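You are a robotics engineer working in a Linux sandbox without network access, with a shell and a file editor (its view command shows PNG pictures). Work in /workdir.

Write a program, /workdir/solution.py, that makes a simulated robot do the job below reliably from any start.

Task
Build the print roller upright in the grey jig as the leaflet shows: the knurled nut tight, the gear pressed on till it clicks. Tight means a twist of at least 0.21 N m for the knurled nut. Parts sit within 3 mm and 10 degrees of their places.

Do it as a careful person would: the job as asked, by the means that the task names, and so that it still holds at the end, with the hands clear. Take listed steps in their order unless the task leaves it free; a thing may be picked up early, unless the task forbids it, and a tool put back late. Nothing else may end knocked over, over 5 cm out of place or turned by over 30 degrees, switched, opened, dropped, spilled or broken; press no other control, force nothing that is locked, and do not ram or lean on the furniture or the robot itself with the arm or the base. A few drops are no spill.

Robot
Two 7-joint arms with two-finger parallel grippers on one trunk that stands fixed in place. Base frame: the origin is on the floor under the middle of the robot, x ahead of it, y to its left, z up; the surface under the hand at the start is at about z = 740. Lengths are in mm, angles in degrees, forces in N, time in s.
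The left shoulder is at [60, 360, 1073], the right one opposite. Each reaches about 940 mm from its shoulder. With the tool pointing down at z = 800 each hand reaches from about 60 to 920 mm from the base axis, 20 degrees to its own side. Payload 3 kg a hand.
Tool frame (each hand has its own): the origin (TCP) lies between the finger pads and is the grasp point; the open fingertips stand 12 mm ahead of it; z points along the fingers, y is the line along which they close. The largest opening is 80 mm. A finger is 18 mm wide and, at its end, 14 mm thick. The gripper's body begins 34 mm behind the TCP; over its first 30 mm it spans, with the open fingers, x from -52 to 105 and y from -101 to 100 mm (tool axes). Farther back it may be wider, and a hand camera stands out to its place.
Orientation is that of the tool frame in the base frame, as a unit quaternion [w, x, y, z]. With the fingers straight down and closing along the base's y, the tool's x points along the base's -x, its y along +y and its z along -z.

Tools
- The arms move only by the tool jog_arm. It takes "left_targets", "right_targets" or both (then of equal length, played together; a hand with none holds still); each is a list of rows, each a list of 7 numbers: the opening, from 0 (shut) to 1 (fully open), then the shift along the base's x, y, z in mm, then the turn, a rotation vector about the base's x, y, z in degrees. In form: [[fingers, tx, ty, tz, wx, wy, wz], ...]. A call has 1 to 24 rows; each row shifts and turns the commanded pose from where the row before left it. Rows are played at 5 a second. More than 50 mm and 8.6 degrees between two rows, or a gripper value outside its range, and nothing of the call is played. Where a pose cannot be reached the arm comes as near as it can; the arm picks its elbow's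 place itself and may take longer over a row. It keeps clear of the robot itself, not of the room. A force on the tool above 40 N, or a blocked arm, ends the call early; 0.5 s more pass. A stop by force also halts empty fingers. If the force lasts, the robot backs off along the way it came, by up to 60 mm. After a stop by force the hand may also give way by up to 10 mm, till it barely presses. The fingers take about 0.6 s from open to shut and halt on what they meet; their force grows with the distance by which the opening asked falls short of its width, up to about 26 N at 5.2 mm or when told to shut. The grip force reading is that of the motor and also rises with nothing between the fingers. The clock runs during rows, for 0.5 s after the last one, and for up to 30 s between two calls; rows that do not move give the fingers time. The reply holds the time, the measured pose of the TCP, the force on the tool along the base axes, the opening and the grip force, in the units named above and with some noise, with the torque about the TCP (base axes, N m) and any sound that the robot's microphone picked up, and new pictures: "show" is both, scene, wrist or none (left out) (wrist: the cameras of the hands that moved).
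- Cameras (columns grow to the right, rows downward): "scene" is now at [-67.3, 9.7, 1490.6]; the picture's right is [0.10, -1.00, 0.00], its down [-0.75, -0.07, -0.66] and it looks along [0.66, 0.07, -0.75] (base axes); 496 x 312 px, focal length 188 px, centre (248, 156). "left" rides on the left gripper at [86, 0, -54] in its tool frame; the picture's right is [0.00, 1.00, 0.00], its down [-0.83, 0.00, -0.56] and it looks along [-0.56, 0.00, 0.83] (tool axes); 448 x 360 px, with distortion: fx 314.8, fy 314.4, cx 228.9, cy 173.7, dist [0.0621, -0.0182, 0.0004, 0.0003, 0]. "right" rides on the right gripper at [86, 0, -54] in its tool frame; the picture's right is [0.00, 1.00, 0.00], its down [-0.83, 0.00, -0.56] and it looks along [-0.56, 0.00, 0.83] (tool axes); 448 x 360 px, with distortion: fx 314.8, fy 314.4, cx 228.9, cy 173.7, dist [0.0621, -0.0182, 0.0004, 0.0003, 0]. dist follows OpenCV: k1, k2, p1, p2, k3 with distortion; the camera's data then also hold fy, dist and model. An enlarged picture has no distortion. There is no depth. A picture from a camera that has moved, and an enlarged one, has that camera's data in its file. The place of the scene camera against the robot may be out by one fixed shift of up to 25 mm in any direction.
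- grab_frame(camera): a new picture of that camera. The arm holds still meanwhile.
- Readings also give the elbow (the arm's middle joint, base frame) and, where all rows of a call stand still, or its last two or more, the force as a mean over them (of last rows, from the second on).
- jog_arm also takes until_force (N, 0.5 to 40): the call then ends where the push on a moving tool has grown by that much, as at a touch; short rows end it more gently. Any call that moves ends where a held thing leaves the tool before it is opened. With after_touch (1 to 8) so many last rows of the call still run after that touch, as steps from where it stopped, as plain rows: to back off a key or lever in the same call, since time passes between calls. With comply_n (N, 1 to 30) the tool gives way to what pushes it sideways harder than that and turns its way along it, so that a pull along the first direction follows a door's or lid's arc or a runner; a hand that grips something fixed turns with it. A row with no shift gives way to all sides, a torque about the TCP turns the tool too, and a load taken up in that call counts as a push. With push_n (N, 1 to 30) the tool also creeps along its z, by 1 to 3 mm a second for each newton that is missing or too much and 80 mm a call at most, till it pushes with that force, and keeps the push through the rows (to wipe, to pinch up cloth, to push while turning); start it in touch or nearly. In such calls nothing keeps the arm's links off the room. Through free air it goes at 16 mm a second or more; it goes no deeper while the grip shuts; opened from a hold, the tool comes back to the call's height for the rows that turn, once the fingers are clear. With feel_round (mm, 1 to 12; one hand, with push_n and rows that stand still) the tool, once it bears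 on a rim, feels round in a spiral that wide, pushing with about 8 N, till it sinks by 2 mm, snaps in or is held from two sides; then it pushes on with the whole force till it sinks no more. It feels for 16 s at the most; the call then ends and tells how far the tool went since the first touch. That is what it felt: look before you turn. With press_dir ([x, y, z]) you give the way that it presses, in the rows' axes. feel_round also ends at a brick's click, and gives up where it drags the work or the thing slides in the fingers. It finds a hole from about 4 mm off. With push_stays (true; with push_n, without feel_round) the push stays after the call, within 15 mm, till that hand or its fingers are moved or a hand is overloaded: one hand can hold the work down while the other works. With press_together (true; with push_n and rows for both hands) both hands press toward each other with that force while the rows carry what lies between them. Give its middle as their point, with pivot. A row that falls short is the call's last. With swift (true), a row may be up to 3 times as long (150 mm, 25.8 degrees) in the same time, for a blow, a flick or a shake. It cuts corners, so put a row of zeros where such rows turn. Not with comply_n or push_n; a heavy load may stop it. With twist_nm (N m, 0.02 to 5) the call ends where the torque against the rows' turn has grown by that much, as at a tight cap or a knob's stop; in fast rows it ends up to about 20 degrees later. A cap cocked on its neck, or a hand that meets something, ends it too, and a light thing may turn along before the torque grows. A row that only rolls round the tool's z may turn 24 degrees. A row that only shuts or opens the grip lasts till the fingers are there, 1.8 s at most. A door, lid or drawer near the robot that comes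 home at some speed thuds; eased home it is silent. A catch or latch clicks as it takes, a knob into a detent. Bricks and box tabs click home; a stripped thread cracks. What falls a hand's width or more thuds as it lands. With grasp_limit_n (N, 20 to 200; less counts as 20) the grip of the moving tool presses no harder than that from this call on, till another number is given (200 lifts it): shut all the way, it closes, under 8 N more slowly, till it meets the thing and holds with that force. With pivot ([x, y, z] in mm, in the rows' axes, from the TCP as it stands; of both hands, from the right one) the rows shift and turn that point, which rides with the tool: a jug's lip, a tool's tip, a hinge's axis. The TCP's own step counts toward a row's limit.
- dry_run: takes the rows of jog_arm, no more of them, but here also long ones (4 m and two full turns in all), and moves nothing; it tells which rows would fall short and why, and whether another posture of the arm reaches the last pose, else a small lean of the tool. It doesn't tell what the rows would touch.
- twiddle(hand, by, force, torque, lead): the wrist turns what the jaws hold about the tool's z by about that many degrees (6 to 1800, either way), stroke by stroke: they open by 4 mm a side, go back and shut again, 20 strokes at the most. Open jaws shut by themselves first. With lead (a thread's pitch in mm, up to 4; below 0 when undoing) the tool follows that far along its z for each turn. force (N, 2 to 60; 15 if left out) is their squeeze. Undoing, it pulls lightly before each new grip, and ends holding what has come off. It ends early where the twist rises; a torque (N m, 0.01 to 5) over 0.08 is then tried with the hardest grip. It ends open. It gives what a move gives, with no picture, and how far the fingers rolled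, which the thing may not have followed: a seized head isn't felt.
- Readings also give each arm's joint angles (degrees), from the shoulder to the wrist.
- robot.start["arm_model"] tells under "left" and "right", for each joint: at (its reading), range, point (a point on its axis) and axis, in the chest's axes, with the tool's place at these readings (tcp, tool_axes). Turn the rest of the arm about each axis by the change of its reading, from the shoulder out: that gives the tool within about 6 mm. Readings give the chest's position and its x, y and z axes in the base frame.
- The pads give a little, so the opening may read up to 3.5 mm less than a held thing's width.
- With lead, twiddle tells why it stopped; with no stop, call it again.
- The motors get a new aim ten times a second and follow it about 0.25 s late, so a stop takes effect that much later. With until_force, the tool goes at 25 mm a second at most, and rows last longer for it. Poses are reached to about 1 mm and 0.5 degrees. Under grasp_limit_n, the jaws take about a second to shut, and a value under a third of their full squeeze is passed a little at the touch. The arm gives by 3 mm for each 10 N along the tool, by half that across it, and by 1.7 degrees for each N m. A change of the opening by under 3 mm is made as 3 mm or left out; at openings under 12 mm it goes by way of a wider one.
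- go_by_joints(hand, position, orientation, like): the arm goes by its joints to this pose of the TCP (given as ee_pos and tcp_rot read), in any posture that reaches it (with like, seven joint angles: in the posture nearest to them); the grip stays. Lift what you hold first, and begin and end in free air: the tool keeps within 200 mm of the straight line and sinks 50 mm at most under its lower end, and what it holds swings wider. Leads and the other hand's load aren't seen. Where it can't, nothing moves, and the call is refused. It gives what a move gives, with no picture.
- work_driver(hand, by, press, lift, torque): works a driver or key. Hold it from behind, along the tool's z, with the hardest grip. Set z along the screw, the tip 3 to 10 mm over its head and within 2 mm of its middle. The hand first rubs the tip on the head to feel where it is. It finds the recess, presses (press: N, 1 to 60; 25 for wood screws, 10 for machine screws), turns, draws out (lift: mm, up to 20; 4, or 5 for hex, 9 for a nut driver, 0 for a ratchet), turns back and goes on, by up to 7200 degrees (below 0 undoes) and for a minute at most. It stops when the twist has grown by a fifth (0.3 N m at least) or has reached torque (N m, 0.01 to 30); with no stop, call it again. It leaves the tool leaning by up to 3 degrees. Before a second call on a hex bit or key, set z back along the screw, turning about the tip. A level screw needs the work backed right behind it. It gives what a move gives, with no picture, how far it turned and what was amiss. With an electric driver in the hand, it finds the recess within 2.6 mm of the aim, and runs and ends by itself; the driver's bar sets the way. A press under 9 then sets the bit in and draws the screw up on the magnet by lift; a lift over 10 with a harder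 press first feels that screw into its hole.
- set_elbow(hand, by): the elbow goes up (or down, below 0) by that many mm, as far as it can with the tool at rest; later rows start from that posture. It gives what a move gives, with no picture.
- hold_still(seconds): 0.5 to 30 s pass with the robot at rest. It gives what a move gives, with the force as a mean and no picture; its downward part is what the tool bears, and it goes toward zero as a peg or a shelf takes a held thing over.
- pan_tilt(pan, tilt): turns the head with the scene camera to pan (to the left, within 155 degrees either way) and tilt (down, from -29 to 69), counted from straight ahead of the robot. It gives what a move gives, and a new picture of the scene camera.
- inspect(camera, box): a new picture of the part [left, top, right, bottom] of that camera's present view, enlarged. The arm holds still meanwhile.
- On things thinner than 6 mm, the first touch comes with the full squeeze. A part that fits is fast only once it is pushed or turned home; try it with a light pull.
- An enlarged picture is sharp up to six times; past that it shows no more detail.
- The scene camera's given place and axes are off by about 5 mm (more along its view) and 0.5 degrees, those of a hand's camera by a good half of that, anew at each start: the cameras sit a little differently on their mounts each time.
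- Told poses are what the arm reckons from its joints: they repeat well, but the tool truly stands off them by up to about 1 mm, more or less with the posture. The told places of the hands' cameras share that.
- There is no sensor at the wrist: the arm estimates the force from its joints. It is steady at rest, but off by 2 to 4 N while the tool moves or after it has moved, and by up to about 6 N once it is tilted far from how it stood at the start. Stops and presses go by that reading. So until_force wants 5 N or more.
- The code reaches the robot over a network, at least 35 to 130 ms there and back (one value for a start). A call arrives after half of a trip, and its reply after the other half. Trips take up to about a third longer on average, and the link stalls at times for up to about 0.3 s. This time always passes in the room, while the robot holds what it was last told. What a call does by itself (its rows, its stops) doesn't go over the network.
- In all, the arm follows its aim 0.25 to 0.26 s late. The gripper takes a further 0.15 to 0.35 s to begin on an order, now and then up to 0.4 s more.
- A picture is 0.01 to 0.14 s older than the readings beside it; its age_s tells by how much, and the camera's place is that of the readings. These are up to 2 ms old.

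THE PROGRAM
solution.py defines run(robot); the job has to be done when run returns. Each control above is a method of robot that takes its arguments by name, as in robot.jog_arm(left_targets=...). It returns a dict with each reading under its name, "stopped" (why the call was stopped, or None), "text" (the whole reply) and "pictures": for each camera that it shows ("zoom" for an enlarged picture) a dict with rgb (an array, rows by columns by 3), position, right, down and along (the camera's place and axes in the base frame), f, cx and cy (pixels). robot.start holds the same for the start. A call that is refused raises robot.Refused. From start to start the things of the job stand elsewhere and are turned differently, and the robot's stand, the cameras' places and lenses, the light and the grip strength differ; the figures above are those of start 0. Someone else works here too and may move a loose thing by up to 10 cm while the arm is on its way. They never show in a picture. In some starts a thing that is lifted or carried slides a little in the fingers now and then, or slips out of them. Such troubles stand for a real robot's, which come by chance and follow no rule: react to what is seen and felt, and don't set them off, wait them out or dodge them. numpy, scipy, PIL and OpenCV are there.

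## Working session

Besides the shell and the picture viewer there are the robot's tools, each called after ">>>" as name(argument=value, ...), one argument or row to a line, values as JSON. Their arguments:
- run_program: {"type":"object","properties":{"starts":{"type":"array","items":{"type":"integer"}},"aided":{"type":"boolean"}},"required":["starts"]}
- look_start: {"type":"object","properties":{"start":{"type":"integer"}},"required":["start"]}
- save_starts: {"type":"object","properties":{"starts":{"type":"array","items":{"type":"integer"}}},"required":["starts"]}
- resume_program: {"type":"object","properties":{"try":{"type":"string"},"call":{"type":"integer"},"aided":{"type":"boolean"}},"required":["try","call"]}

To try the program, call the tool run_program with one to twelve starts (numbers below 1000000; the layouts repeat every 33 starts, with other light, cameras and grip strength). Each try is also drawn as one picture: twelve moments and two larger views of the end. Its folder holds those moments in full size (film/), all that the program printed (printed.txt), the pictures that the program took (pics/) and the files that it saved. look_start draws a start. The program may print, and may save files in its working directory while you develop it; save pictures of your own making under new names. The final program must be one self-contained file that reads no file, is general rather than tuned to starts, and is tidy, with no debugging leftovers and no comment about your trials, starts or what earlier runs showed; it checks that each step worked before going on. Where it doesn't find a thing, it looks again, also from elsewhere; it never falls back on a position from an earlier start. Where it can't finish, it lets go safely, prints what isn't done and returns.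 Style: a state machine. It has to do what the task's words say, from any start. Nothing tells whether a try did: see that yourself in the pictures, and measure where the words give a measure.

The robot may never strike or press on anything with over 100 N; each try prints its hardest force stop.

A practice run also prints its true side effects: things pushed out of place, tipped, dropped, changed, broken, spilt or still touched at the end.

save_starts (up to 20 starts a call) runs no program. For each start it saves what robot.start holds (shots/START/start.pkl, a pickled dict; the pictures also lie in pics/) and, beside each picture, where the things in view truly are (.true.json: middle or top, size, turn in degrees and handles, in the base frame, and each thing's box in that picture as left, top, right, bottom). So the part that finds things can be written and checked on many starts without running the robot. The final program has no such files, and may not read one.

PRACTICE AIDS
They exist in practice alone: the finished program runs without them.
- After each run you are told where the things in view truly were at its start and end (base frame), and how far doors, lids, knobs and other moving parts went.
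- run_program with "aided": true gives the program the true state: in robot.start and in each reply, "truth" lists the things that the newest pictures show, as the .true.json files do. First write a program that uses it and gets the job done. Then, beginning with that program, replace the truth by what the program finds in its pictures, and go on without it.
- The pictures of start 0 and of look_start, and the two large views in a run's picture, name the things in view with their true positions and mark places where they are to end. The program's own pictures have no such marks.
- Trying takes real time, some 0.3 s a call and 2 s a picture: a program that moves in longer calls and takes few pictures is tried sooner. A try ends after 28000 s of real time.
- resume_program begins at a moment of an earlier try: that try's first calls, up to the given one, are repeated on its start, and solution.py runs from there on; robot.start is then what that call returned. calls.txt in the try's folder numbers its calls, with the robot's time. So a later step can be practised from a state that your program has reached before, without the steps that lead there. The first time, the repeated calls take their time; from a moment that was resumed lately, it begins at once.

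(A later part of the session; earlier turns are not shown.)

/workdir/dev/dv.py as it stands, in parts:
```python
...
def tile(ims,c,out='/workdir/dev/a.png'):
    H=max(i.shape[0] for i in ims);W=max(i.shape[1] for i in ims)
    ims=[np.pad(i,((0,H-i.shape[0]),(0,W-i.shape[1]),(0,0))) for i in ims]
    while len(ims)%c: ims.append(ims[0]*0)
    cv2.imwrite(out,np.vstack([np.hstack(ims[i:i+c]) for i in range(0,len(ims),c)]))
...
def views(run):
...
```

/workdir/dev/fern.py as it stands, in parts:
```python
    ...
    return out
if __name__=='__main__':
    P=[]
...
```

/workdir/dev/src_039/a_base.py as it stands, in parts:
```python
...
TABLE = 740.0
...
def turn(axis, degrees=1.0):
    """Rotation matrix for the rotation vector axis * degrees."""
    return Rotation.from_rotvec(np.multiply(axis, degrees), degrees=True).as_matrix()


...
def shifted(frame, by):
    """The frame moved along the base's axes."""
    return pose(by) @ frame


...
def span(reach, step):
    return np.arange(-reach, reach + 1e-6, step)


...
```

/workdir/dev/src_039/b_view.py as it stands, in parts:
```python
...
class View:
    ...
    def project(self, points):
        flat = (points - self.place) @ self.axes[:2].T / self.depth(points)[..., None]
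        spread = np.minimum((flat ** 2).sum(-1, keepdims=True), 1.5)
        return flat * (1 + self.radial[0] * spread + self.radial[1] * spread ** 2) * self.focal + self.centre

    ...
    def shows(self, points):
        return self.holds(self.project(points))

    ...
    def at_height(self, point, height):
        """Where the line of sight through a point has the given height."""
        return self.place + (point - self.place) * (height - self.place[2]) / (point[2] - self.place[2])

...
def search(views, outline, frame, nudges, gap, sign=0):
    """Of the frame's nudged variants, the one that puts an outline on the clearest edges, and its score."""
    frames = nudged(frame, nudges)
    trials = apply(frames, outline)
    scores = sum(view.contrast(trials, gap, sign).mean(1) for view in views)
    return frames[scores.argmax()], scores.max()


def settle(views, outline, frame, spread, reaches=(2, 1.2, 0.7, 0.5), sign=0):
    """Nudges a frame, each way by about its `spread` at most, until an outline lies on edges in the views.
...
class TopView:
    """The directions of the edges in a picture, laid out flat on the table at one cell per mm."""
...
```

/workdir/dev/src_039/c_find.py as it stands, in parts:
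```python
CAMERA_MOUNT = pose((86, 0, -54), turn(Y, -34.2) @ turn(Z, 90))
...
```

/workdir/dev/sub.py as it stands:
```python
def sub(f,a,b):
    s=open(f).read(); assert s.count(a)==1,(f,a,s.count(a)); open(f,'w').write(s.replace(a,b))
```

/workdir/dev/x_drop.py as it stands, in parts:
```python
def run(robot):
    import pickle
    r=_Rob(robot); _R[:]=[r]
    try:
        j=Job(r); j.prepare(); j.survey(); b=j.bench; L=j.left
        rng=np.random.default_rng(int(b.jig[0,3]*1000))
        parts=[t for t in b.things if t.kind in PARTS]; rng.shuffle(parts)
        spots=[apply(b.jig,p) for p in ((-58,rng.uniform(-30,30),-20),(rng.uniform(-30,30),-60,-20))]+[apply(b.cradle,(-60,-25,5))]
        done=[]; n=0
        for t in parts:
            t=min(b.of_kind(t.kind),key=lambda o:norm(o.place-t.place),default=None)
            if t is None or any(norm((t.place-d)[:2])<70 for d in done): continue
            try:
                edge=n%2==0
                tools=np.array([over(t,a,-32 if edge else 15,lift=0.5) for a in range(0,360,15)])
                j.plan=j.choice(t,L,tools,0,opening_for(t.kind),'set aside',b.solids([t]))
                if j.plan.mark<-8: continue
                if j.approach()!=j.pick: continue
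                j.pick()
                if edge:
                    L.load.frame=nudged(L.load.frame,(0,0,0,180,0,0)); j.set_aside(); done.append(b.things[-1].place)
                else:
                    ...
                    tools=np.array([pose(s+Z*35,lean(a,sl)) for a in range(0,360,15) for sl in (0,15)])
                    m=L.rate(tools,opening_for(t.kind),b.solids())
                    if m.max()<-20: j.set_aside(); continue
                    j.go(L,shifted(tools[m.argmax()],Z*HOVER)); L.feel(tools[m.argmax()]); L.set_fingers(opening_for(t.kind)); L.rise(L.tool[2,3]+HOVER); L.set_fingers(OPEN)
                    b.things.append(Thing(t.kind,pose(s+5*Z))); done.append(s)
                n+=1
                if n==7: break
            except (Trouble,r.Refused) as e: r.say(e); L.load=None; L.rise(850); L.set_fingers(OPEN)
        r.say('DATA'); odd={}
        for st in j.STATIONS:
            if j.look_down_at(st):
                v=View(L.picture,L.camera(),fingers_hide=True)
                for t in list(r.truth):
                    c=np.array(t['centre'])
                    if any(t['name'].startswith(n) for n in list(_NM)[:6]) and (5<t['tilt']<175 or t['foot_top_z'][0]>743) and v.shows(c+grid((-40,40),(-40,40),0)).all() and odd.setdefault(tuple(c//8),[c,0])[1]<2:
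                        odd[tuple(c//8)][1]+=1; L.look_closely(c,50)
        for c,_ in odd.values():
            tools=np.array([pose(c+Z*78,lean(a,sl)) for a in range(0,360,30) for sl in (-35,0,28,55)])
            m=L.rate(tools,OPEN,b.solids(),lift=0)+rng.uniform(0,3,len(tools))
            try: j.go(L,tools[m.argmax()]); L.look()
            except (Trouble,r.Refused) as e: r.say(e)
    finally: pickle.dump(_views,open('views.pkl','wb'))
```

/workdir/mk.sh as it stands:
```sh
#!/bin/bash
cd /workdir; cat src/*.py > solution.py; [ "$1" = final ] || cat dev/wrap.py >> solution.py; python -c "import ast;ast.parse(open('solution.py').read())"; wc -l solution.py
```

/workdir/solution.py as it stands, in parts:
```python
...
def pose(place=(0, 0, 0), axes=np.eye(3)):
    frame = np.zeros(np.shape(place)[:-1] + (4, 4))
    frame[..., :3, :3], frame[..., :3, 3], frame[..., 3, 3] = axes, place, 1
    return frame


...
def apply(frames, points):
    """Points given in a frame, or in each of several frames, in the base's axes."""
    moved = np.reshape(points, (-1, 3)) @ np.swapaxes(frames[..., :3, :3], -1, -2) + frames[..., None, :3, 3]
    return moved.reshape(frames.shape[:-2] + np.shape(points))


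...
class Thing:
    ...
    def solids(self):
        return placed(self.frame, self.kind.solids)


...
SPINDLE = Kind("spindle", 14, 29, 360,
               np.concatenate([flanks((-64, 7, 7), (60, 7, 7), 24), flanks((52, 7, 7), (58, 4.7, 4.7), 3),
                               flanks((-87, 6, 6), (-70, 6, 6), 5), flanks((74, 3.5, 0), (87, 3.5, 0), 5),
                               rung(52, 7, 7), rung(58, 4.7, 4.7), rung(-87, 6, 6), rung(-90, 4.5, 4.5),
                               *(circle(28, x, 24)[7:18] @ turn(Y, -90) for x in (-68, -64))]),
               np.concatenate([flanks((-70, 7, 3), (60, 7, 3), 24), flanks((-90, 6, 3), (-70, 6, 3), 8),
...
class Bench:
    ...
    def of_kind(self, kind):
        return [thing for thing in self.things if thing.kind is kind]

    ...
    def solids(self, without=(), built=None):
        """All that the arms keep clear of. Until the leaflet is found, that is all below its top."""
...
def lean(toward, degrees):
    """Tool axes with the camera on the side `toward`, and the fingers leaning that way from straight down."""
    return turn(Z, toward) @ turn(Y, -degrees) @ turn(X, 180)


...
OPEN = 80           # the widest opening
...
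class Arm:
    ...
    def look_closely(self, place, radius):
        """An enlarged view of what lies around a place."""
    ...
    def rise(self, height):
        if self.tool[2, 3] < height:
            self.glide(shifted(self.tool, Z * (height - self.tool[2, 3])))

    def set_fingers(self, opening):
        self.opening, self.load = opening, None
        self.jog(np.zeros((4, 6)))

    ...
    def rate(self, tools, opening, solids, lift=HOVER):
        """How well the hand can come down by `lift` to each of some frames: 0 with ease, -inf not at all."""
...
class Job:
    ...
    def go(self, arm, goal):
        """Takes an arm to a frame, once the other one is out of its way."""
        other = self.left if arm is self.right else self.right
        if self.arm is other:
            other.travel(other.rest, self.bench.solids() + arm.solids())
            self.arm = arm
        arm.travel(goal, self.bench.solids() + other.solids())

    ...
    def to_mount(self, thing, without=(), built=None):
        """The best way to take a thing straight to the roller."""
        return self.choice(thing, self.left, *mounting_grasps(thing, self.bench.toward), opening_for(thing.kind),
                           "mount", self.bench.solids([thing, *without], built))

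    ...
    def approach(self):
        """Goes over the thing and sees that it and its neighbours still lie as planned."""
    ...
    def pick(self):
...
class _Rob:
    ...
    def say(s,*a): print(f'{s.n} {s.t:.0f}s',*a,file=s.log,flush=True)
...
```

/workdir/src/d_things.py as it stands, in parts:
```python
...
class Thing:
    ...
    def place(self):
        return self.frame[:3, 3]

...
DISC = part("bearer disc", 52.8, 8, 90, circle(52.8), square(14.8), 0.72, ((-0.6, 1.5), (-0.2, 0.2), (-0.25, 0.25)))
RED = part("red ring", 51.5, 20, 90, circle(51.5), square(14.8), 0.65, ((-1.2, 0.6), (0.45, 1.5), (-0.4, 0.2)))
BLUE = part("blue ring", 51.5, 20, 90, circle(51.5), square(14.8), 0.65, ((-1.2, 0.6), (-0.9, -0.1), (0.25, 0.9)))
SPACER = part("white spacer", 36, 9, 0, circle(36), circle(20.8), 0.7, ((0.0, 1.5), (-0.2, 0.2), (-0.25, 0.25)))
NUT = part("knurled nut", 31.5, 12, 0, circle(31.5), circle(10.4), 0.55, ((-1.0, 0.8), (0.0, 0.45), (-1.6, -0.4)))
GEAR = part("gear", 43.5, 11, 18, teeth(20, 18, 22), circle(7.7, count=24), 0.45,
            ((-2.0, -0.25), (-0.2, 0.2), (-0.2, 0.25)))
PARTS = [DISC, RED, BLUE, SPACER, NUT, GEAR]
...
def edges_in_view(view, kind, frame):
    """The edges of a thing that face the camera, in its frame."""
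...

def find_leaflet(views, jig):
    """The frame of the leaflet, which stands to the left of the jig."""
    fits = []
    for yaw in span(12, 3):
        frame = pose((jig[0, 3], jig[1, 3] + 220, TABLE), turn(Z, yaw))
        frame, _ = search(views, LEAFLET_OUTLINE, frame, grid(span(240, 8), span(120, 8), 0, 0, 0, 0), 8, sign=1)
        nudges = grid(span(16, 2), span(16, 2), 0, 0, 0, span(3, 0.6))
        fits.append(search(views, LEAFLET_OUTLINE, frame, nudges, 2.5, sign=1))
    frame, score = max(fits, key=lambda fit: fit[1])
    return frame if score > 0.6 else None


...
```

View /workdir/dev/a.png

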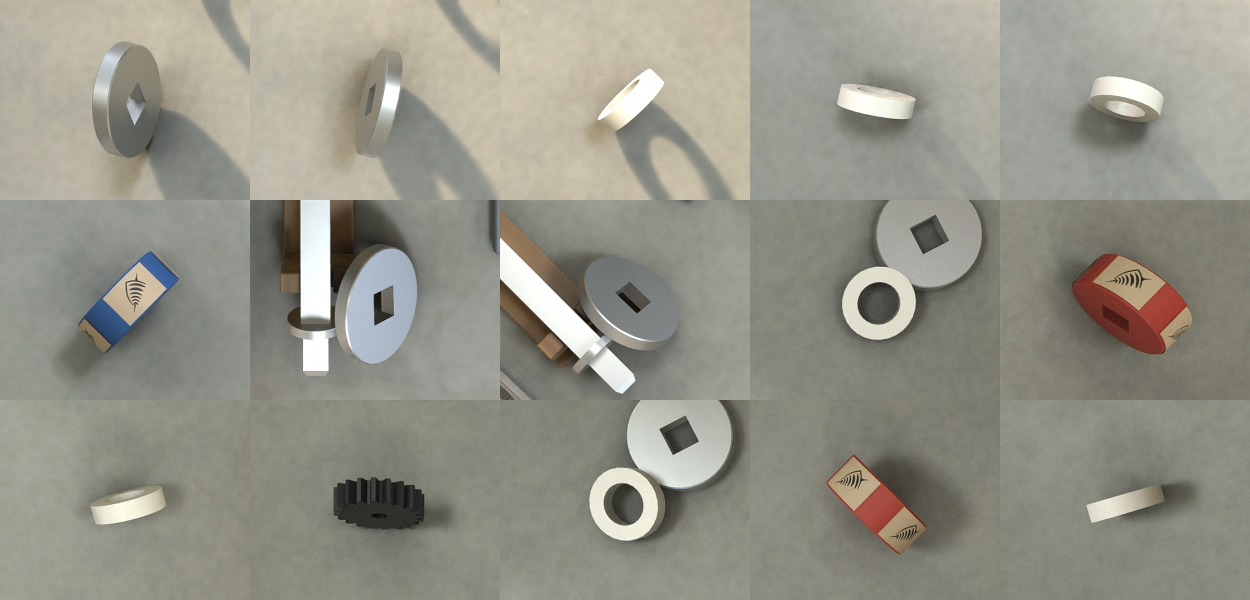

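```bash
cd /workdir && python - <<'EOF'
import sys; sys.path.insert(0,'/workdir/dev')
from sub import sub
f='dev/x_drop.py'
sub(f,'(-58,rng.uniform(-30,30),-20),(rng.uniform(-30,30),-60,-20))','(-49,rng.uniform(-30,30),-35),(rng.uniform(-30,30),-rng.uniform(25,50),-20))')
sub(f,'edge=n%2==0','edge=n%3==0')
sub(f,"        r.say('DATA')","""        try:
            j.plan=j.to_mount(b.of_kind(SPINDLE)[0])
            if j.plan.mark>-40 and j.approach()==j.pick:
                j.pick(); p=apply(b.jig,(rng.uniform(-150,0),rng.uniform(-30,100),130))
                tools=np.array([pose(p,lean(a,sl)) for a in range(-60,60,10) for sl in (10,40,60)])
                m=L.rate(tools,30,b.solids(),lift=0)+rng.uniform(0,3,len(tools))
                j.go(L,tools[m.argmax()]); L.set_fingers(OPEN); L.rise(1000)
        except (Trouble,r.Refused) as e: r.say(e); L.load=None; L.rise(850); L.set_fingers(OPEN)
        r.say('DATA')""")
sub(f,"list(_NM)[:6]","list(_NM)")
sub(f,"L.look_closely(c,50)","L.look_closely(c,110 if 'spindle' in t['name'] else 50)")
EOF
./mk.sh && cat dev/x_drop.py >> solution.py
```

```text
1343 solution.py
```

>>> run_program(
  starts=[1,9,11,16,21,28,19,10],
  aided=true,
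)

```text
start 1: the program ran to its end; ended at 390 s after 191 calls; force stops 0; side effects: none; picture: runs/043_start1/film.png
truly, at the start (base frame, mm): square spindle middle [713.0, 320.0, 769.0], turned 0.0 degrees; bearer disc middle [403.0, 371.0, 744.0], turned 60.0 degrees; red print ring middle [439.0, 282.0, 750.0], turned 109.0 degrees; white spacer middle [615.0, 193.0, 744.0], turned -163.0 degrees; blue print ring middle [425.0, 114.0, 750.0], turned -42.0 degrees; white spacer middle [317.0, 152.0, 744.0], turned -136.0 degrees; red print ring middle [875.0, 23.0, 750.0], turned 48.0 degrees; white spacer middle [802.0, 140.0, 744.0], turned -136.0 degrees; blue print ring middle [520.0, 238.0, 750.0], turned 160.0 degrees; bearer disc middle [635.0, -14.0, 744.0], turned 102.0 degrees; knurled nut middle [501.0, 69.0, 746.0], turned 13.0 degrees; black drive gear middle [286.0, 221.0, 745.0], turned -22.0 degrees; leaflet middle [732.0, 467.0, 873.0], turned 4.0 degrees
truly, at the end (base frame, mm): square spindle middle [710.0, 320.0, 753.0], turned 126.0 degrees; bearer disc middle [661.0, 199.0, 750.0], turned -114.0 degrees; red print ring middle [439.0, 282.0, 750.0], turned 109.0 degrees; white spacer middle [628.0, 145.0, 744.0], turned 121.0 degrees; blue print ring middle [425.0, 113.0, 750.0], turned -42.0 degrees; white spacer middle [639.0, 268.0, 745.0], turned -80.0 degrees; red print ring middle [875.0, 23.0, 750.0], turned 48.0 degrees; white spacer middle [745.0, 127.0, 749.0], turned -45.0 degrees; blue print ring middle [374.0, 4.0, 766.0], turned -165.0 degrees; bearer disc middle [462.0, 145.0, 755.0], turned 157.0 degrees; knurled nut middle [513.0, -12.0, 756.0], turned 91.0 degrees; black drive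 gear middle [286.0, 221.0, 745.0], turned -22.0 degrees; leaflet middle [732.0, 474.0, 873.0], turned 4.0 degrees; yellow delivery plate middle [937.0, 225.0, 758.0], turned 0.0 degrees; feed table middle [937.0, 133.0, 757.0], turned 0.0 degrees; tall white bearing middle [1037.0, 156.0, 759.0], turned -1.0 degrees

start 9: the program ran to its end; ended at 392 s after 218 calls; force stops 0; side effects: pr gap2 on the floor; picture: runs/043_start9/film.png
truly, at the start (base frame, mm): square spindle middle [713.0, 320.0, 769.0], turned 0.0 degrees; bearer disc middle [528.0, -8.0, 744.0], turned 132.0 degrees; red print ring middle [289.0, 154.0, 750.0], turned 114.0 degrees; white spacer middle [538.0, 246.0, 744.0], turned 54.0 degrees; blue print ring middle [628.0, 33.0, 750.0], turned -66.0 degrees; white spacer middle [817.0, 290.0, 744.0], turned 73.0 degrees; red print ring middle [565.0, 168.0, 750.0], turned 136.0 degrees; white spacer middle [818.0, 153.0, 744.0], turned -19.0 degrees; blue print ring middle [721.0, 71.0, 750.0], turned 91.0 degrees; bearer disc middle [418.0, 159.0, 744.0], turned -96.0 degrees; knurled nut middle [467.0, 403.0, 746.0], turned -60.0 degrees; black drive gear middle [434.0, 273.0, 745.0], turned 139.0 degrees; leaflet middle [776.0, 463.0, 873.0], turned 1.0 degrees
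truly, at the end (base frame, mm): square spindle middle [667.0, 289.0, 755.0], turned -37.0 degrees; bearer disc middle [665.0, 161.0, 751.0], turned 126.0 degrees; red print ring middle [319.0, 66.0, 766.0], turned 165.0 degrees; white spacer middle [529.0, 256.0, 744.0], turned 51.0 degrees; blue print ring middle [631.0, 26.0, 750.0], turned -65.0 degrees; white spacer middle [721.0, 129.0, 749.0], turned 54.0 degrees; red print ring middle [555.0, 101.0, 766.0], turned 136.0 degrees; blue print ring middle [721.0, 71.0, 750.0], turned 91.0 degrees; bearer disc middle [574.0, 238.0, 744.0], turned 163.0 degrees; knurled nut middle [634.0, 314.0, 746.0], turned 159.0 degrees; black drive gear middle [407.0, 282.0, 762.0], turned 150.0 degrees; leaflet middle [776.0, 463.0, 873.0], turned 1.0 degrees

start 11: the program ran to its end; ended at 389 s after 211 calls; force stops 0; side effects: none; picture: runs/043_start11/film.png
truly, at the start (base frame, mm): square spindle middle [763.0, 370.0, 769.0], turned 0.0 degrees; bearer disc middle [407.0, 160.0, 744.0], turned -39.0 degrees; red print ring middle [482.0, 437.0, 750.0], turned -128.0 degrees; white spacer middle [484.0, -52.0, 744.0], turned -29.0 degrees; blue print ring middle [651.0, 219.0, 750.0], turned 1.0 degrees; white spacer middle [717.0, 65.0, 744.0], turned -178.0 degrees; red print ring middle [792.0, 94.0, 750.0], turned -28.0 degrees; white spacer middle [886.0, 272.0, 744.0], turned 74.0 degrees; blue print ring middle [617.0, 57.0, 750.0], turned 5.0 degrees; bearer disc middle [660.0, 296.0, 744.0], turned 0.0 degrees; knurled nut middle [471.0, 320.0, 746.0], turned 101.0 degrees; black drive gear middle [342.0, 394.0, 745.0], turned -99.0 degrees; leaflet middle [830.0, 527.0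, 873.0], turned 1.0 degrees
truly, at the end (base frame, mm): square spindle middle [894.0, 179.0, 750.0], turned -172.0 degrees; bearer disc middle [407.0, 160.0, 744.0], turned -39.0 degrees; red print ring middle [528.0, 222.0, 766.0], turned 150.0 degrees; white spacer middle [478.0, -52.0, 744.0], turned -30.0 degrees; blue print ring middle [651.0, 219.0, 750.0], turned 1.0 degrees; white spacer middle [688.0, 154.0, 744.0], turned -177.0 degrees; red print ring middle [789.0, 102.0, 750.0], turned -31.0 degrees; white spacer middle [752.0, 174.0, 749.0], turned 153.0 degrees; blue print ring middle [750.0, 70.0, 760.0], turned -7.0 degrees; bearer disc middle [602.0, 351.0, 767.0], turned 0.0 degrees; black drive gear middle [715.0, 205.0, 752.0], turned 88.0 degrees; feed table middle [987.0, 183.0, 757.0], turned 0.0 degrees; leaflet middle [830.0, 527.0, 873.0], turned 1.0 degrees; tall white bearing middle [1087.0, 206.0, 759.0], turned -1.0 degrees; low bronze bearing middle [1087.0, 140.0, 749.0], turned -3.0 degrees; tall white bearing middle [1141.0, 206.0, 759.0], turned 6.0 degrees

start 16: the program ran to its end; ended at 368 s after 195 calls; force stops 0; side effects: none; picture: runs/043_start16/film.png
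truly, at the start (base frame, mm): square spindle middle [713.0, 370.0, 769.0], turned 0.0 degrees; bearer disc middle [466.0, 207.0, 744.0], turned 131.0 degrees; red print ring middle [553.0, 296.0, 750.0], turned -82.0 degrees; white spacer middle [399.0, 391.0, 744.0], turned -131.0 degrees; blue print ring middle [395.0, 24.0, 750.0], turned -12.0 degrees; white spacer middle [758.0, 138.0, 744.0], turned 80.0 degrees; red print ring middle [816.0, 219.0, 750.0], turned 104.0 degrees; white spacer middle [589.0, 219.0, 744.0], turned 169.0 degrees; blue print ring middle [565.0, 77.0, 750.0], turned 79.0 degrees; bearer disc middle [315.0, 248.0, 744.0], turned 3.0 degrees; knurled nut middle [818.0, 289.0, 746.0], turned -173.0 degrees; black drive gear middle [686.0, 89.0, 745.0], turned -106.0 degrees; leaflet middle [680.0, 520.0, 873.0], turned 1.0 degrees
truly, at the end (base frame, mm): square spindle middle [639.0, 266.0, 753.0], turned 27.0 degrees; bearer disc middle [709.0, 162.0, 744.0], turned 122.0 degrees; red print ring middle [546.0, 294.0, 750.0], turned -81.0 degrees; white spacer middle [310.0, 429.0, 744.0], turned -130.0 degrees; blue print ring middle [628.0, 209.0, 750.0], turned -56.0 degrees; white spacer middle [612.0, 251.0, 744.0], turned 66.0 degrees; red print ring middle [450.0, 203.0, 766.0], turned 165.0 degrees; white spacer middle [579.0, 219.0, 744.0], turned 161.0 degrees; blue print ring middle [556.0, 74.0, 766.0], turned 121.0 degrees; bearer disc middle [315.0, 248.0, 744.0], turned 3.0 degrees; knurled nut middle [590.0, 301.0, 755.0], turned 19.0 degrees; black drive gear middle [599.0, -68.0, 762.0], turned -15.0 degrees

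start 21: the program ran to its end; ended at 362 s after 193 calls; force stops 0; side effects: none; picture: runs/043_start21/film.png
truly, at the start (base frame, mm): square spindle middle [713.0, 370.0, 769.0], turned 0.0 degrees; bearer disc middle [588.0, 299.0, 744.0], turned -51.0 degrees; red print ring middle [401.0, 299.0, 750.0], turned 173.0 degrees; white spacer middle [590.0, -16.0, 744.0], turned 19.0 degrees; blue print ring middle [429.0, 170.0, 750.0], turned 28.0 degrees; white spacer middle [598.0, 125.0, 744.0], turned 6.0 degrees; red print ring middle [811.0, 106.0, 750.0], turned -170.0 degrees; white spacer middle [873.0, 348.0, 744.0], turned -116.0 degrees; blue print ring middle [735.0, 16.0, 750.0], turned 68.0 degrees; bearer disc middle [485.0, 295.0, 744.0], turned -123.0 degrees; knurled nut middle [535.0, 194.0, 746.0], turned 78.0 degrees; black drive gear middle [325.0, 180.0, 745.0], turned 159.0 degrees; leaflet middle [715.0, 529.0, 873.0], turned 0.0 degrees
truly, at the end (base frame, mm): square spindle middle [681.0, 315.0, 753.0], turned 145.0 degrees; bearer disc middle [586.0, 299.0, 744.0], turned -52.0 degrees; red print ring middle [380.0, 348.0, 766.0], turned -180.0 degrees; white spacer middle [596.0, -38.0, 744.0], turned 10.0 degrees; blue print ring middle [429.0, 170.0, 750.0], turned 28.0 degrees; white spacer middle [598.0, 125.0, 744.0], turned 6.0 degrees; red print ring middle [445.0, 50.0, 766.0], turned 180.0 degrees; white spacer middle [403.0, 215.0, 744.0], turned 118.0 degrees; blue print ring middle [608.0, 23.0, 750.0], turned 28.0 degrees; bearer disc middle [322.0, 72.0, 767.0], turned 165.0 degrees; knurled nut middle [662.0, 206.0, 751.0], turned 34.0 degrees; black drive gear middle [627.0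, 137.0, 751.0], turned 22.0 degrees; leaflet middle [715.0, 529.0, 873.0], turned 0.0 degrees

start 28: the program ran to its end; ended at 361 s after 183 calls; force stops 0; side effects: none; picture: runs/043_start28/film.png
truly, at the start (base frame, mm): square spindle middle [713.0, 320.0, 769.0], turned 0.0 degrees; bearer disc middle [597.0, 225.0, 744.0], turned 18.0 degrees; red print ring middle [559.0, 137.0, 750.0], turned -67.0 degrees; white spacer middle [292.0, 211.0, 744.0], turned -91.0 degrees; blue print ring middle [714.0, -17.0, 750.0], turned -3.0 degrees; white spacer middle [384.0, 19.0, 744.0], turned -68.0 degrees; red print ring middle [823.0, 176.0, 750.0], turned -126.0 degrees; white spacer middle [831.0, 100.0, 744.0], turned 176.0 degrees; blue print ring middle [553.0, -13.0, 750.0], turned -158.0 degrees; bearer disc middle [423.0, 113.0, 744.0], turned -148.0 degrees; knurled nut middle [796.0, -13.0, 746.0], turned -51.0 degrees; black drive gear middle [532.0, 366.0, 745.0], turned 141.0 degrees; leaflet middle [812.0, 460.0, 873.0], turned 3.0 degrees
truly, at the end (base frame, mm): square spindle middle [651.0, 252.0, 750.0], turned -160.0 degrees; bearer disc middle [661.0, 181.0, 750.0], turned -44.0 degrees; red print ring middle [560.0, 137.0, 750.0], turned -66.0 degrees; white spacer middle [292.0, 211.0, 744.0], turned -91.0 degrees; blue print ring middle [714.0, -17.0, 750.0], turned -3.0 degrees; white spacer middle [509.0, 66.0, 744.0], turned 24.0 degrees; red print ring middle [418.0, 173.0, 766.0], turned -135.0 degrees; white spacer middle [461.0, -103.0, 744.0], turned 30.0 degrees; blue print ring middle [552.0, -11.0, 750.0], turned -156.0 degrees; bearer disc middle [720.0, 129.0, 750.0], turned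 -126.0 degrees; knurled nut middle [589.0, -41.0, 746.0], turned 96.0 degrees; black drive gear middle [457.0, 293.0, 762.0], turned -134.0 degrees; yellow delivery plate middle [937.0, 225.0, 758.0], turned 0.0 degrees; feed table middle [937.0, 133.0, 757.0], turned 0.0 degrees; leaflet middle [812.0, 460.0, 873.0], turned 3.0 degrees; tall white bearing middle [1037.0, 156.0, 759.0], turned -1.0 degrees

start 19: the program ran to its end; ended at 294 s after 162 calls; force stops 0; side effects: none; picture: runs/043_start19/film.png
truly, at the start (base frame, mm): square spindle middle [813.0, 420.0, 769.0], turned 0.0 degrees; bearer disc middle [626.0, 340.0, 744.0], turned -98.0 degrees; red print ring middle [437.0, 211.0, 750.0], turned 38.0 degrees; white spacer middle [380.0, 324.0, 744.0], turned -114.0 degrees; blue print ring middle [923.0, 196.0, 750.0], turned 99.0 degrees; white spacer middle [541.0, 318.0, 744.0], turned 119.0 degrees; red print ring middle [761.0, 356.0, 750.0], turned -145.0 degrees; white spacer middle [940.0, 371.0, 744.0], turned -34.0 degrees; blue print ring middle [707.0, 271.0, 750.0], turned -172.0 degrees; bearer disc middle [660.0, 178.0, 744.0], turned 20.0 degrees; knurled nut middle [724.0, 88.0, 746.0], turned -119.0 degrees; black drive gear middle [535.0, 528.0, 745.0], turned 172.0 degrees
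truly, at the end (base frame, mm): square spindle middle [631.0, 257.0, 750.0], turned -161.0 degrees; bearer disc middle [768.0, 282.0, 751.0], turned 40.0 degrees; red print ring middle [435.0, 213.0, 750.0], turned 31.0 degrees; white spacer middle [437.0, 329.0, 757.0], turned -29.0 degrees; blue print ring middle [926.0, 196.0, 750.0], turned 95.0 degrees; white spacer middle [697.0, 81.0, 751.0], turned 31.0 degrees; red print ring middle [761.0, 356.0, 750.0], turned -145.0 degrees; blue print ring middle [713.0, 282.0, 750.0], turned 177.0 degrees; bearer disc middle [635.0, 173.0, 767.0], turned 105.0 degrees; black drive gear middle [535.0, 528.0, 745.0], turned 172.0 degrees; feed table middle [1037.0, 233.0, 757.0], turned 0.0 degrees; leaflet middle [842.0, 568.0, 873.0], turned 1.0 degrees; low bronze bearing middle [1137.0, 190.0, 749.0], turned -3.0 degrees

start 10: the program ran to its end; ended at 402 s after 195 calls; force stops 0; side effects: none; picture: runs/043_start10/film.png
truly, at the start (base frame, mm): square spindle middle [713.0, 320.0, 769.0], turned 0.0 degrees; bearer disc middle [451.0, 214.0, 744.0], turned 45.0 degrees; red print ring middle [376.0, -52.0, 750.0], turned 141.0 degrees; white spacer middle [623.0, 154.0, 744.0], turned 91.0 degrees; blue print ring middle [307.0, 172.0, 750.0], turned 107.0 degrees; white spacer middle [799.0, 119.0, 744.0], turned 178.0 degrees; red print ring middle [789.0, 1.0, 750.0], turned 7.0 degrees; white spacer middle [623.0, 233.0, 744.0], turned 161.0 degrees; blue print ring middle [604.0, 42.0, 750.0], turned 75.0 degrees; bearer disc middle [545.0, 288.0, 744.0], turned 78.0 degrees; knurled nut middle [527.0, 196.0, 746.0], turned -49.0 degrees; black drive gear middle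 [398.0, 311.0, 745.0], turned -133.0 degrees; leaflet middle [750.0, 473.0, 873.0], turned -1.0 degrees
truly, at the end (base frame, mm): square spindle middle [658.0, 36.0, 752.0], turned 66.0 degrees; bearer disc middle [672.0, 137.0, 750.0], turned 18.0 degrees; red print ring middle [376.0, -52.0, 750.0], turned 141.0 degrees; white spacer middle [636.0, 98.0, 744.0], turned 100.0 degrees; blue print ring middle [307.0, 172.0, 750.0], turned 107.0 degrees; white spacer middle [605.0, -95.0, 758.0], turned 150.0 degrees; red print ring middle [427.0, 70.0, 766.0], turned 32.0 degrees; white spacer middle [469.0, 64.0, 744.0], turned 155.0 degrees; blue print ring middle [604.0, 42.0, 750.0], turned 75.0 degrees; bearer disc middle [540.0, 305.0, 767.0], turned 15.0 degrees; black drive gear middle [588.0, 84.0, 762.0], turned -28.0 degrees; leaflet middle [750.0, 473.0, 873.0], turned -1.0 degrees
```

```bash
cd /workdir && cat > dev/odd.py <<'EOF'
import sys; sys.path.insert(0,'/workdir/dev')
from dv import *
NM={'bearer':DISC,'red print':RED,'blue print':BLUE,'white sp':SPACER,'knurled':NUT,'black dr':GEAR,'square sp':SPINDLE}
RUNS=['042_start4','042_start20']+[f'043_start{s}' for s in (1,9,11,16,21,28,19,10)]
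def kind_of(t): return next((k for n,k in NM.items() if t['name'].startswith(n)),None)
def is_odd(t): return kind_of(t) and (5<t['tilt']<175 or t['foot_top_z'][0]>743)
def data(run):
    n0=[int(l.split()[0]) for l in open(f'/workdir/runs/{run}/log.txt') if 'DATA' in l][0]
    V=[v for v in views(run) if v.n>n0]
    wide=[v for v in V if v.pic.get('dist') is not None and v.place[2]>1050]
    rest=[v for v in V if v not in wide]
    for v in rest:
        ts=[t for t in v.truth if is_odd(t)]; v.zoom=v.pic.get('dist') is None
        if v.zoom: v.t=min(ts,key=lambda t:norm(v.project(np.array(t['centre']))-v.size/2),default=None)
        else:
            tool=pose(v.place,v.axes.T)@inv(CAMERA_MOUNT); v.t=min(ts,key=lambda t:norm((t['centre']-tool[:3,3])[:2]),default=None)
    return wide,[v for v in rest if v.t]
if __name__=='__main__':
    ims=[];sp=[]
    for r in RUNS[2:]:
        seen=set()
        for v in data(r)[1]:
            k=tuple(v.t['centre'])
            if v.zoom and k not in seen and (v.t['tilt']!=90 or kind_of(v.t) is SPINDLE):
                seen.add(k); im=cv2.resize(v.pic['rgb'][:,:,::-1],(200,160),interpolation=cv2.INTER_AREA)
                cv2.putText(im,f"{r[9:]} t{v.t['tilt']}",(2,12),0,0.45,(0,255,255)); (sp if kind_of(v.t) is SPINDLE else ims).append(im)
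    tile(ims+sp,7)
    last=None
    for v in views('043_start1'):
        for t in v.truth:
            if t['name']=='leaflet' and t['centre']!=last: last=t['centre']; print(v.n,last)
EOF
python dev/odd.py; grep -h "load" runs/043*/log.txt | cut -c1-170 | head -30
```

```text
6 [732.0, 467.0, 873.0]
161 [732.0, 474.0, 873.0]
35 103s   load True 1.0 [ 6.7 -0.1 12. ] [597.4 158.2 832.7] az123.8 up[-14.4  55.5  -0.6] true [598.0, 158.0, 832.0] yaw 14.0 tilt 90
78 192s   load True 0.96 [ 6.8 -0.1  9.4] [513.  -29.9 835.3] az-7.4 up[57.3  0.2 -1.2] true [514.0, -30.0, 834.0] yaw 0.0 tilt 90
119 280s   load True 0.9 [ 2.  -1.1  9.6] [373.1   3.6 833.3] az15.3 up[-15.1  55.3   0. ] true [374.0, 4.0, 836.0] yaw 15.0 tilt 90
35 79s   load True 0.73 [ 8.  -0.1 10.6] [471.7  58.1 834.7] az-102.7 up[-15.  -55.3  -1.9] true [471.0, 58.0, 834.0] yaw -15.0 tilt 90
77 197s   load True 0.82 [ 3.3 -1.4 18.4] [545.7 311.4 830.3] az13.0 up[-15.2  55.2   1.6] true [547.0, 309.0, 838.0] yaw 15.0 tilt 90
119 283s   load True 0.98 [7.2 0.1 8.9] [604.6 -95.2 834.9] az57.0 up[29.  49.4 -0.6] true [604.0, -95.0, 834.0] yaw -30.0 tilt 90
35 85s   load True 0.9 [1.6 0.6 6.2] [531.1 220.1 834.9] az-5.8 up[28.6 49.6 -2.5] true [531.0, 221.0, 836.0] yaw -29.0 tilt 90
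91 192s   load True 0.8 [ 2.   1.1 16.7] [602.7 356.  830. ] az-5.7 up[ 0.6 57.3  1.8] true [601.0, 354.0, 837.0] yaw 0.0 tilt 90
45 97s   load True 0.96 [ 3.7 -0.4  6.9] [558.5  74.  836.7] az-59.3 up[49.5 28.8 -0.4] true [558.0, 73.0, 837.0] yaw 30.0 tilt 90
87 183s   load True 0.81 [6.9 0.1 9.8] [599.3 -66.5 834.8] az-78.1 up[-14.7 -55.4  -0.5] true [599.0, -68.0, 835.0] yaw -15.0 tilt 90
129 268s   load True 0.81 [5.5 0.2 3.2] [453.2 199.  838.5] az159.0 up[15.8 55.  -3.7] true [453.0, 200.0, 837.0] yaw -15.0 tilt 90
33 80s   load True 0.91 [-0.2  2.7 18.5] [640.3 172.  826.9] az111.0 up[55.4 14.4  1.8] true [638.0, 174.0, 838.0] yaw 15.0 tilt 90
95 199s   load True 1.0 [7.3 0.1 9.9] [431.1 331.6 834.3] az46.0 up[29.1 49.3 -1.2] true [431.0, 332.0, 833.0] yaw -30.0 tilt 90
35 82s   load True 0.75 [ 3.8 -0.1  8.1] [451.3  50.3 836.3] az-179.7 up[ 0.2 57.3  0.2] true [451.0, 50.0, 837.0] yaw 0.0 tilt 90
77 168s   load False 0.43 [ 7.2 -0.4 13.4] [322.6  75.9 836.6] az-15.4 up[-14.7 -55.4  -0.2] true [321.0, 74.0, 835.0] yaw -7.0 tilt 93
120 254s   load True 0.81 [ 4.  -0.1  6.4] [374.7 348.2 835.8] az-0.6 up[-0.  57.3  0.4] true [375.0, 348.0, 836.0] yaw 0.0 tilt 90
35 88s   load True 0.77 [ 6.6 -0.1 10.1] [466.5 303.4 834. ] az-143.3 up[-40.6  40.5  -0.3] true [467.0, 303.0, 834.0] yaw -45.0 tilt 90
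77 175s   load True 1.0 [ 8.3  0.2 13.4] [ 435.3 -108.9  833.1] az-163.6 up[-55.2 -14.8  -3.6] true [435.0, -110.0, 832.0] yaw 26.0 tilt 87
119 259s   load True 0.9 [ 2.9 -0.2  6.5] [420.  175.2 836.1] az-135.3 up[-40.8  40.2  -0.1] true [420.0, 174.0, 836.0] yaw -45.0 tilt 90
34 75s   load True 0.87 [ 1.6 -0.7  8.5] [324.4  64.4 833.6] az-7.1 up[-15.1 -55.3   0.1] true [324.0, 65.0, 835.0] yaw -15.0 tilt 90
86 168s   load True 0.98 [ 7.  -0.2 10.9] [599.7  33.2 834.1] az116.4 up[ 0.3 57.3 -0.5] true [600.0, 33.0, 833.0] yaw 0.0 tilt 90
101 198s   load True 0.98 [ 4.1 -0.2  7.2] [557.6 101.4 836.4] az128.3 up[40.7 40.3 -0.6] true [557.0, 101.0, 836.0] yaw -45.0 tilt 90
146 287s   load True 0.62 [ 7.  -0.4 12.4] [408.8 283.8 833.5] az-177.4 up[28.3 49.6  4.2] true [408.0, 282.0, 833.0] yaw -30.0 tilt 90
```

View /workdir/dev/a.png

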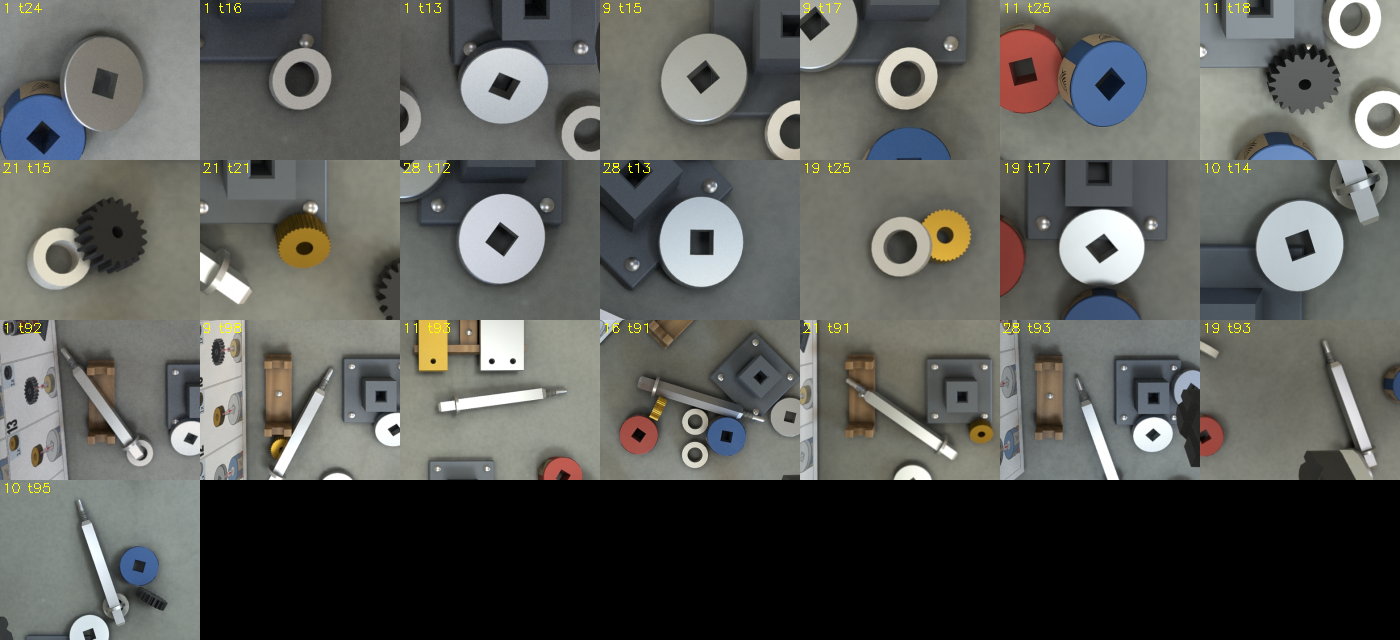

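```bash
cd /workdir && cat > /tmp/e.py <<'EOF'
import sys; sys.path.insert(0,'dev')
from sub import sub
D='src/d_things.py'
sub(D,'''def find_leaflet(''','''def measure_fallen(view, kind, frame):
    """As `measure`, for a thing that may lean on something or stand on its edge."""
    rolls, pitches, yaws = (2, 2, 0) if kind in PARTS else (3, 0, 0.6)      # degrees per mm
    for step in (4, 4, 2, 1):
        nudges = grid(*[span(2, 1)] * 3, *(span(1, 1) * size if size else 0 for size in (rolls, pitches, yaws)))
        frame, _ = search([view], edges_in_view(view, kind, frame), frame, nudges * step, 0.6 * step)
    if kind in PARTS and kind.period:
        nudges = grid(0, 0, 0, 0, 0, span(kind.period / 2, kind.period / 24))
        frame, _ = search([view], kind.outline, frame, nudges, 0.6)
    for reaches in ((1.5, 1), (0.7, 0.5)):
        spread = (3, 3, 3, 3, 3, 3 * bool(kind.period))
        frame, share = settle([view], edges_in_view(view, kind, frame), frame, spread, reaches)
    return frame, share


def suspects(top_view, kind):
    """Rough frames, the likeliest first, in which a picture may show a fallen thing of a kind."""
    view, matches = top_view.view, []
    middle = view.at_height(view.place + view.axes[2], TABLE + 18)
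    for yaw, pitch in grid(range(0, 360, 15), range(10, 100, 15)) if kind in PARTS else grid(range(0, 360, 4), 3):
        frame = pose(middle, turn(Z, yaw) @ turn(Y, pitch))
        outline = view.at_height(apply(frame, edges_in_view(view, kind, frame)), middle[2]) - middle * [1, 1, 0]
        matches += [(score, shifted(frame, shift - middle * [1, 1, 0])) for score, shift in top_view.matches(outline, 0.3)]
    frames = []
    for score, frame in sorted(matches, key=lambda match: -match[0]):
        if all(norm(frame[:3, 3] - other[:3, 3]) > 15 for other, _ in frames):
            frames.append((frame, score))
    return frames


def find_leaflet(''')
sub('src/b_view.py','(height - self.place[2]) / (point[2] - self.place[2])','(height - self.place[2]) / (point[..., 2:] - self.place[2])')
EOF
python /tmp/e.py; cat > dev/t7.py <<'EOF'
from odd import *
for r in RUNS[:int(sys.argv[1])]:
    wide,rest=data(r); res={}
    for v in wide:
        tv=TopView(v); C={}
        for t in v.truth:
            c=np.array(t['centre']); k=kind_of(t)
            if is_odd(t) and v.shows(c+grid((-30,30),(-30,30),0)).all():
                t0=time.time()
                if k not in C: C[k]=suspects(tv,k); dt=time.time()-t0
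                hit=[(i,round(float(s),2),int(Thing(k,f).tilt)) for i,(f,s) in enumerate(C[k]) if norm(v.at_height(f[:3,3],c[2])-c)<9]
                res.setdefault((k.name,t['tilt'],tuple(c//10)),[]).append(hit[0] if hit else None)
    for k,x in res.items(): print(r[9:],k[:2],*x)
print(dt)
EOF
python dev/t7.py 5
```

```text
4 ('bearer disc', 90) None (33, 0.32, 85) None
4 ('white spacer', 90) (20, 0.36, 85)
4 ('white spacer', 90) None (2, 0.5, 85)
4 ('blue ring', 90) (3, 0.41, 85)
4 ('spindle', 90) (0, 0.48, 3) (0, 0.4, 3)
4 ('bearer disc', 48) (15, 0.45, 55) (15, 0.44, 55)
20 ('gear', 90) None (44, 0.3, 85)
20 ('white spacer', 14) (0, 0.83, 9) (0, 0.72, 9)
20 ('red ring', 90) (3, 0.38, 70) (2, 0.44, 85)
20 ('white spacer', 90) (4, 0.54, 85) (3, 0.54, 85)
20 ('spindle', 90) (0, 0.46, 3) (0, 0.42, 3)
1 ('bearer disc', 24) (2, 0.56, 9) (1, 0.47, 25) (4, 0.54, 10)
1 ('blue ring', 90) (1, 0.47, 85)
1 ('knurled nut', 90) (10, 0.41, 70) (3, 0.43, 85)
1 ('white spacer', 16) (1, 0.76, 10)
1 ('spindle', 92) (0, 0.51, 3) (0, 0.44, 3)
1 ('bearer disc', 13) (3, 0.52, 25) (0, 0.7, 9)
9 ('gear', 90) (0, 0.47, 85)
9 ('red ring', 90) (1, 0.44, 85)
9 ('red ring', 90) (3, 0.4, 54) (4, 0.44, 85) (31, 0.33, 55)
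9 ('bearer disc', 15) (2, 0.66, 10) (1, 0.67, 9)
9 ('white spacer', 17) (0, 0.79, 9)
9 ('spindle', 98) (0, 0.46, 3) (0, 0.4, 3)
11 ('red ring', 90) (3, 0.46, 85) (1, 0.59, 70)
11 ('bearer disc', 90) (5, 0.43, 85) None
11 ('blue ring', 25) (0, 0.62, 9) (1, 0.51, 9)
11 ('white spacer', 14) (1, 0.79, 9)
11 ('spindle', 93) (0, 0.43, 3)
11 ('knurled nut', 90) (11, 0.47, 85) (53, 0.32, 70)
11 ('gear', 18) None None
5.446033716201782
```

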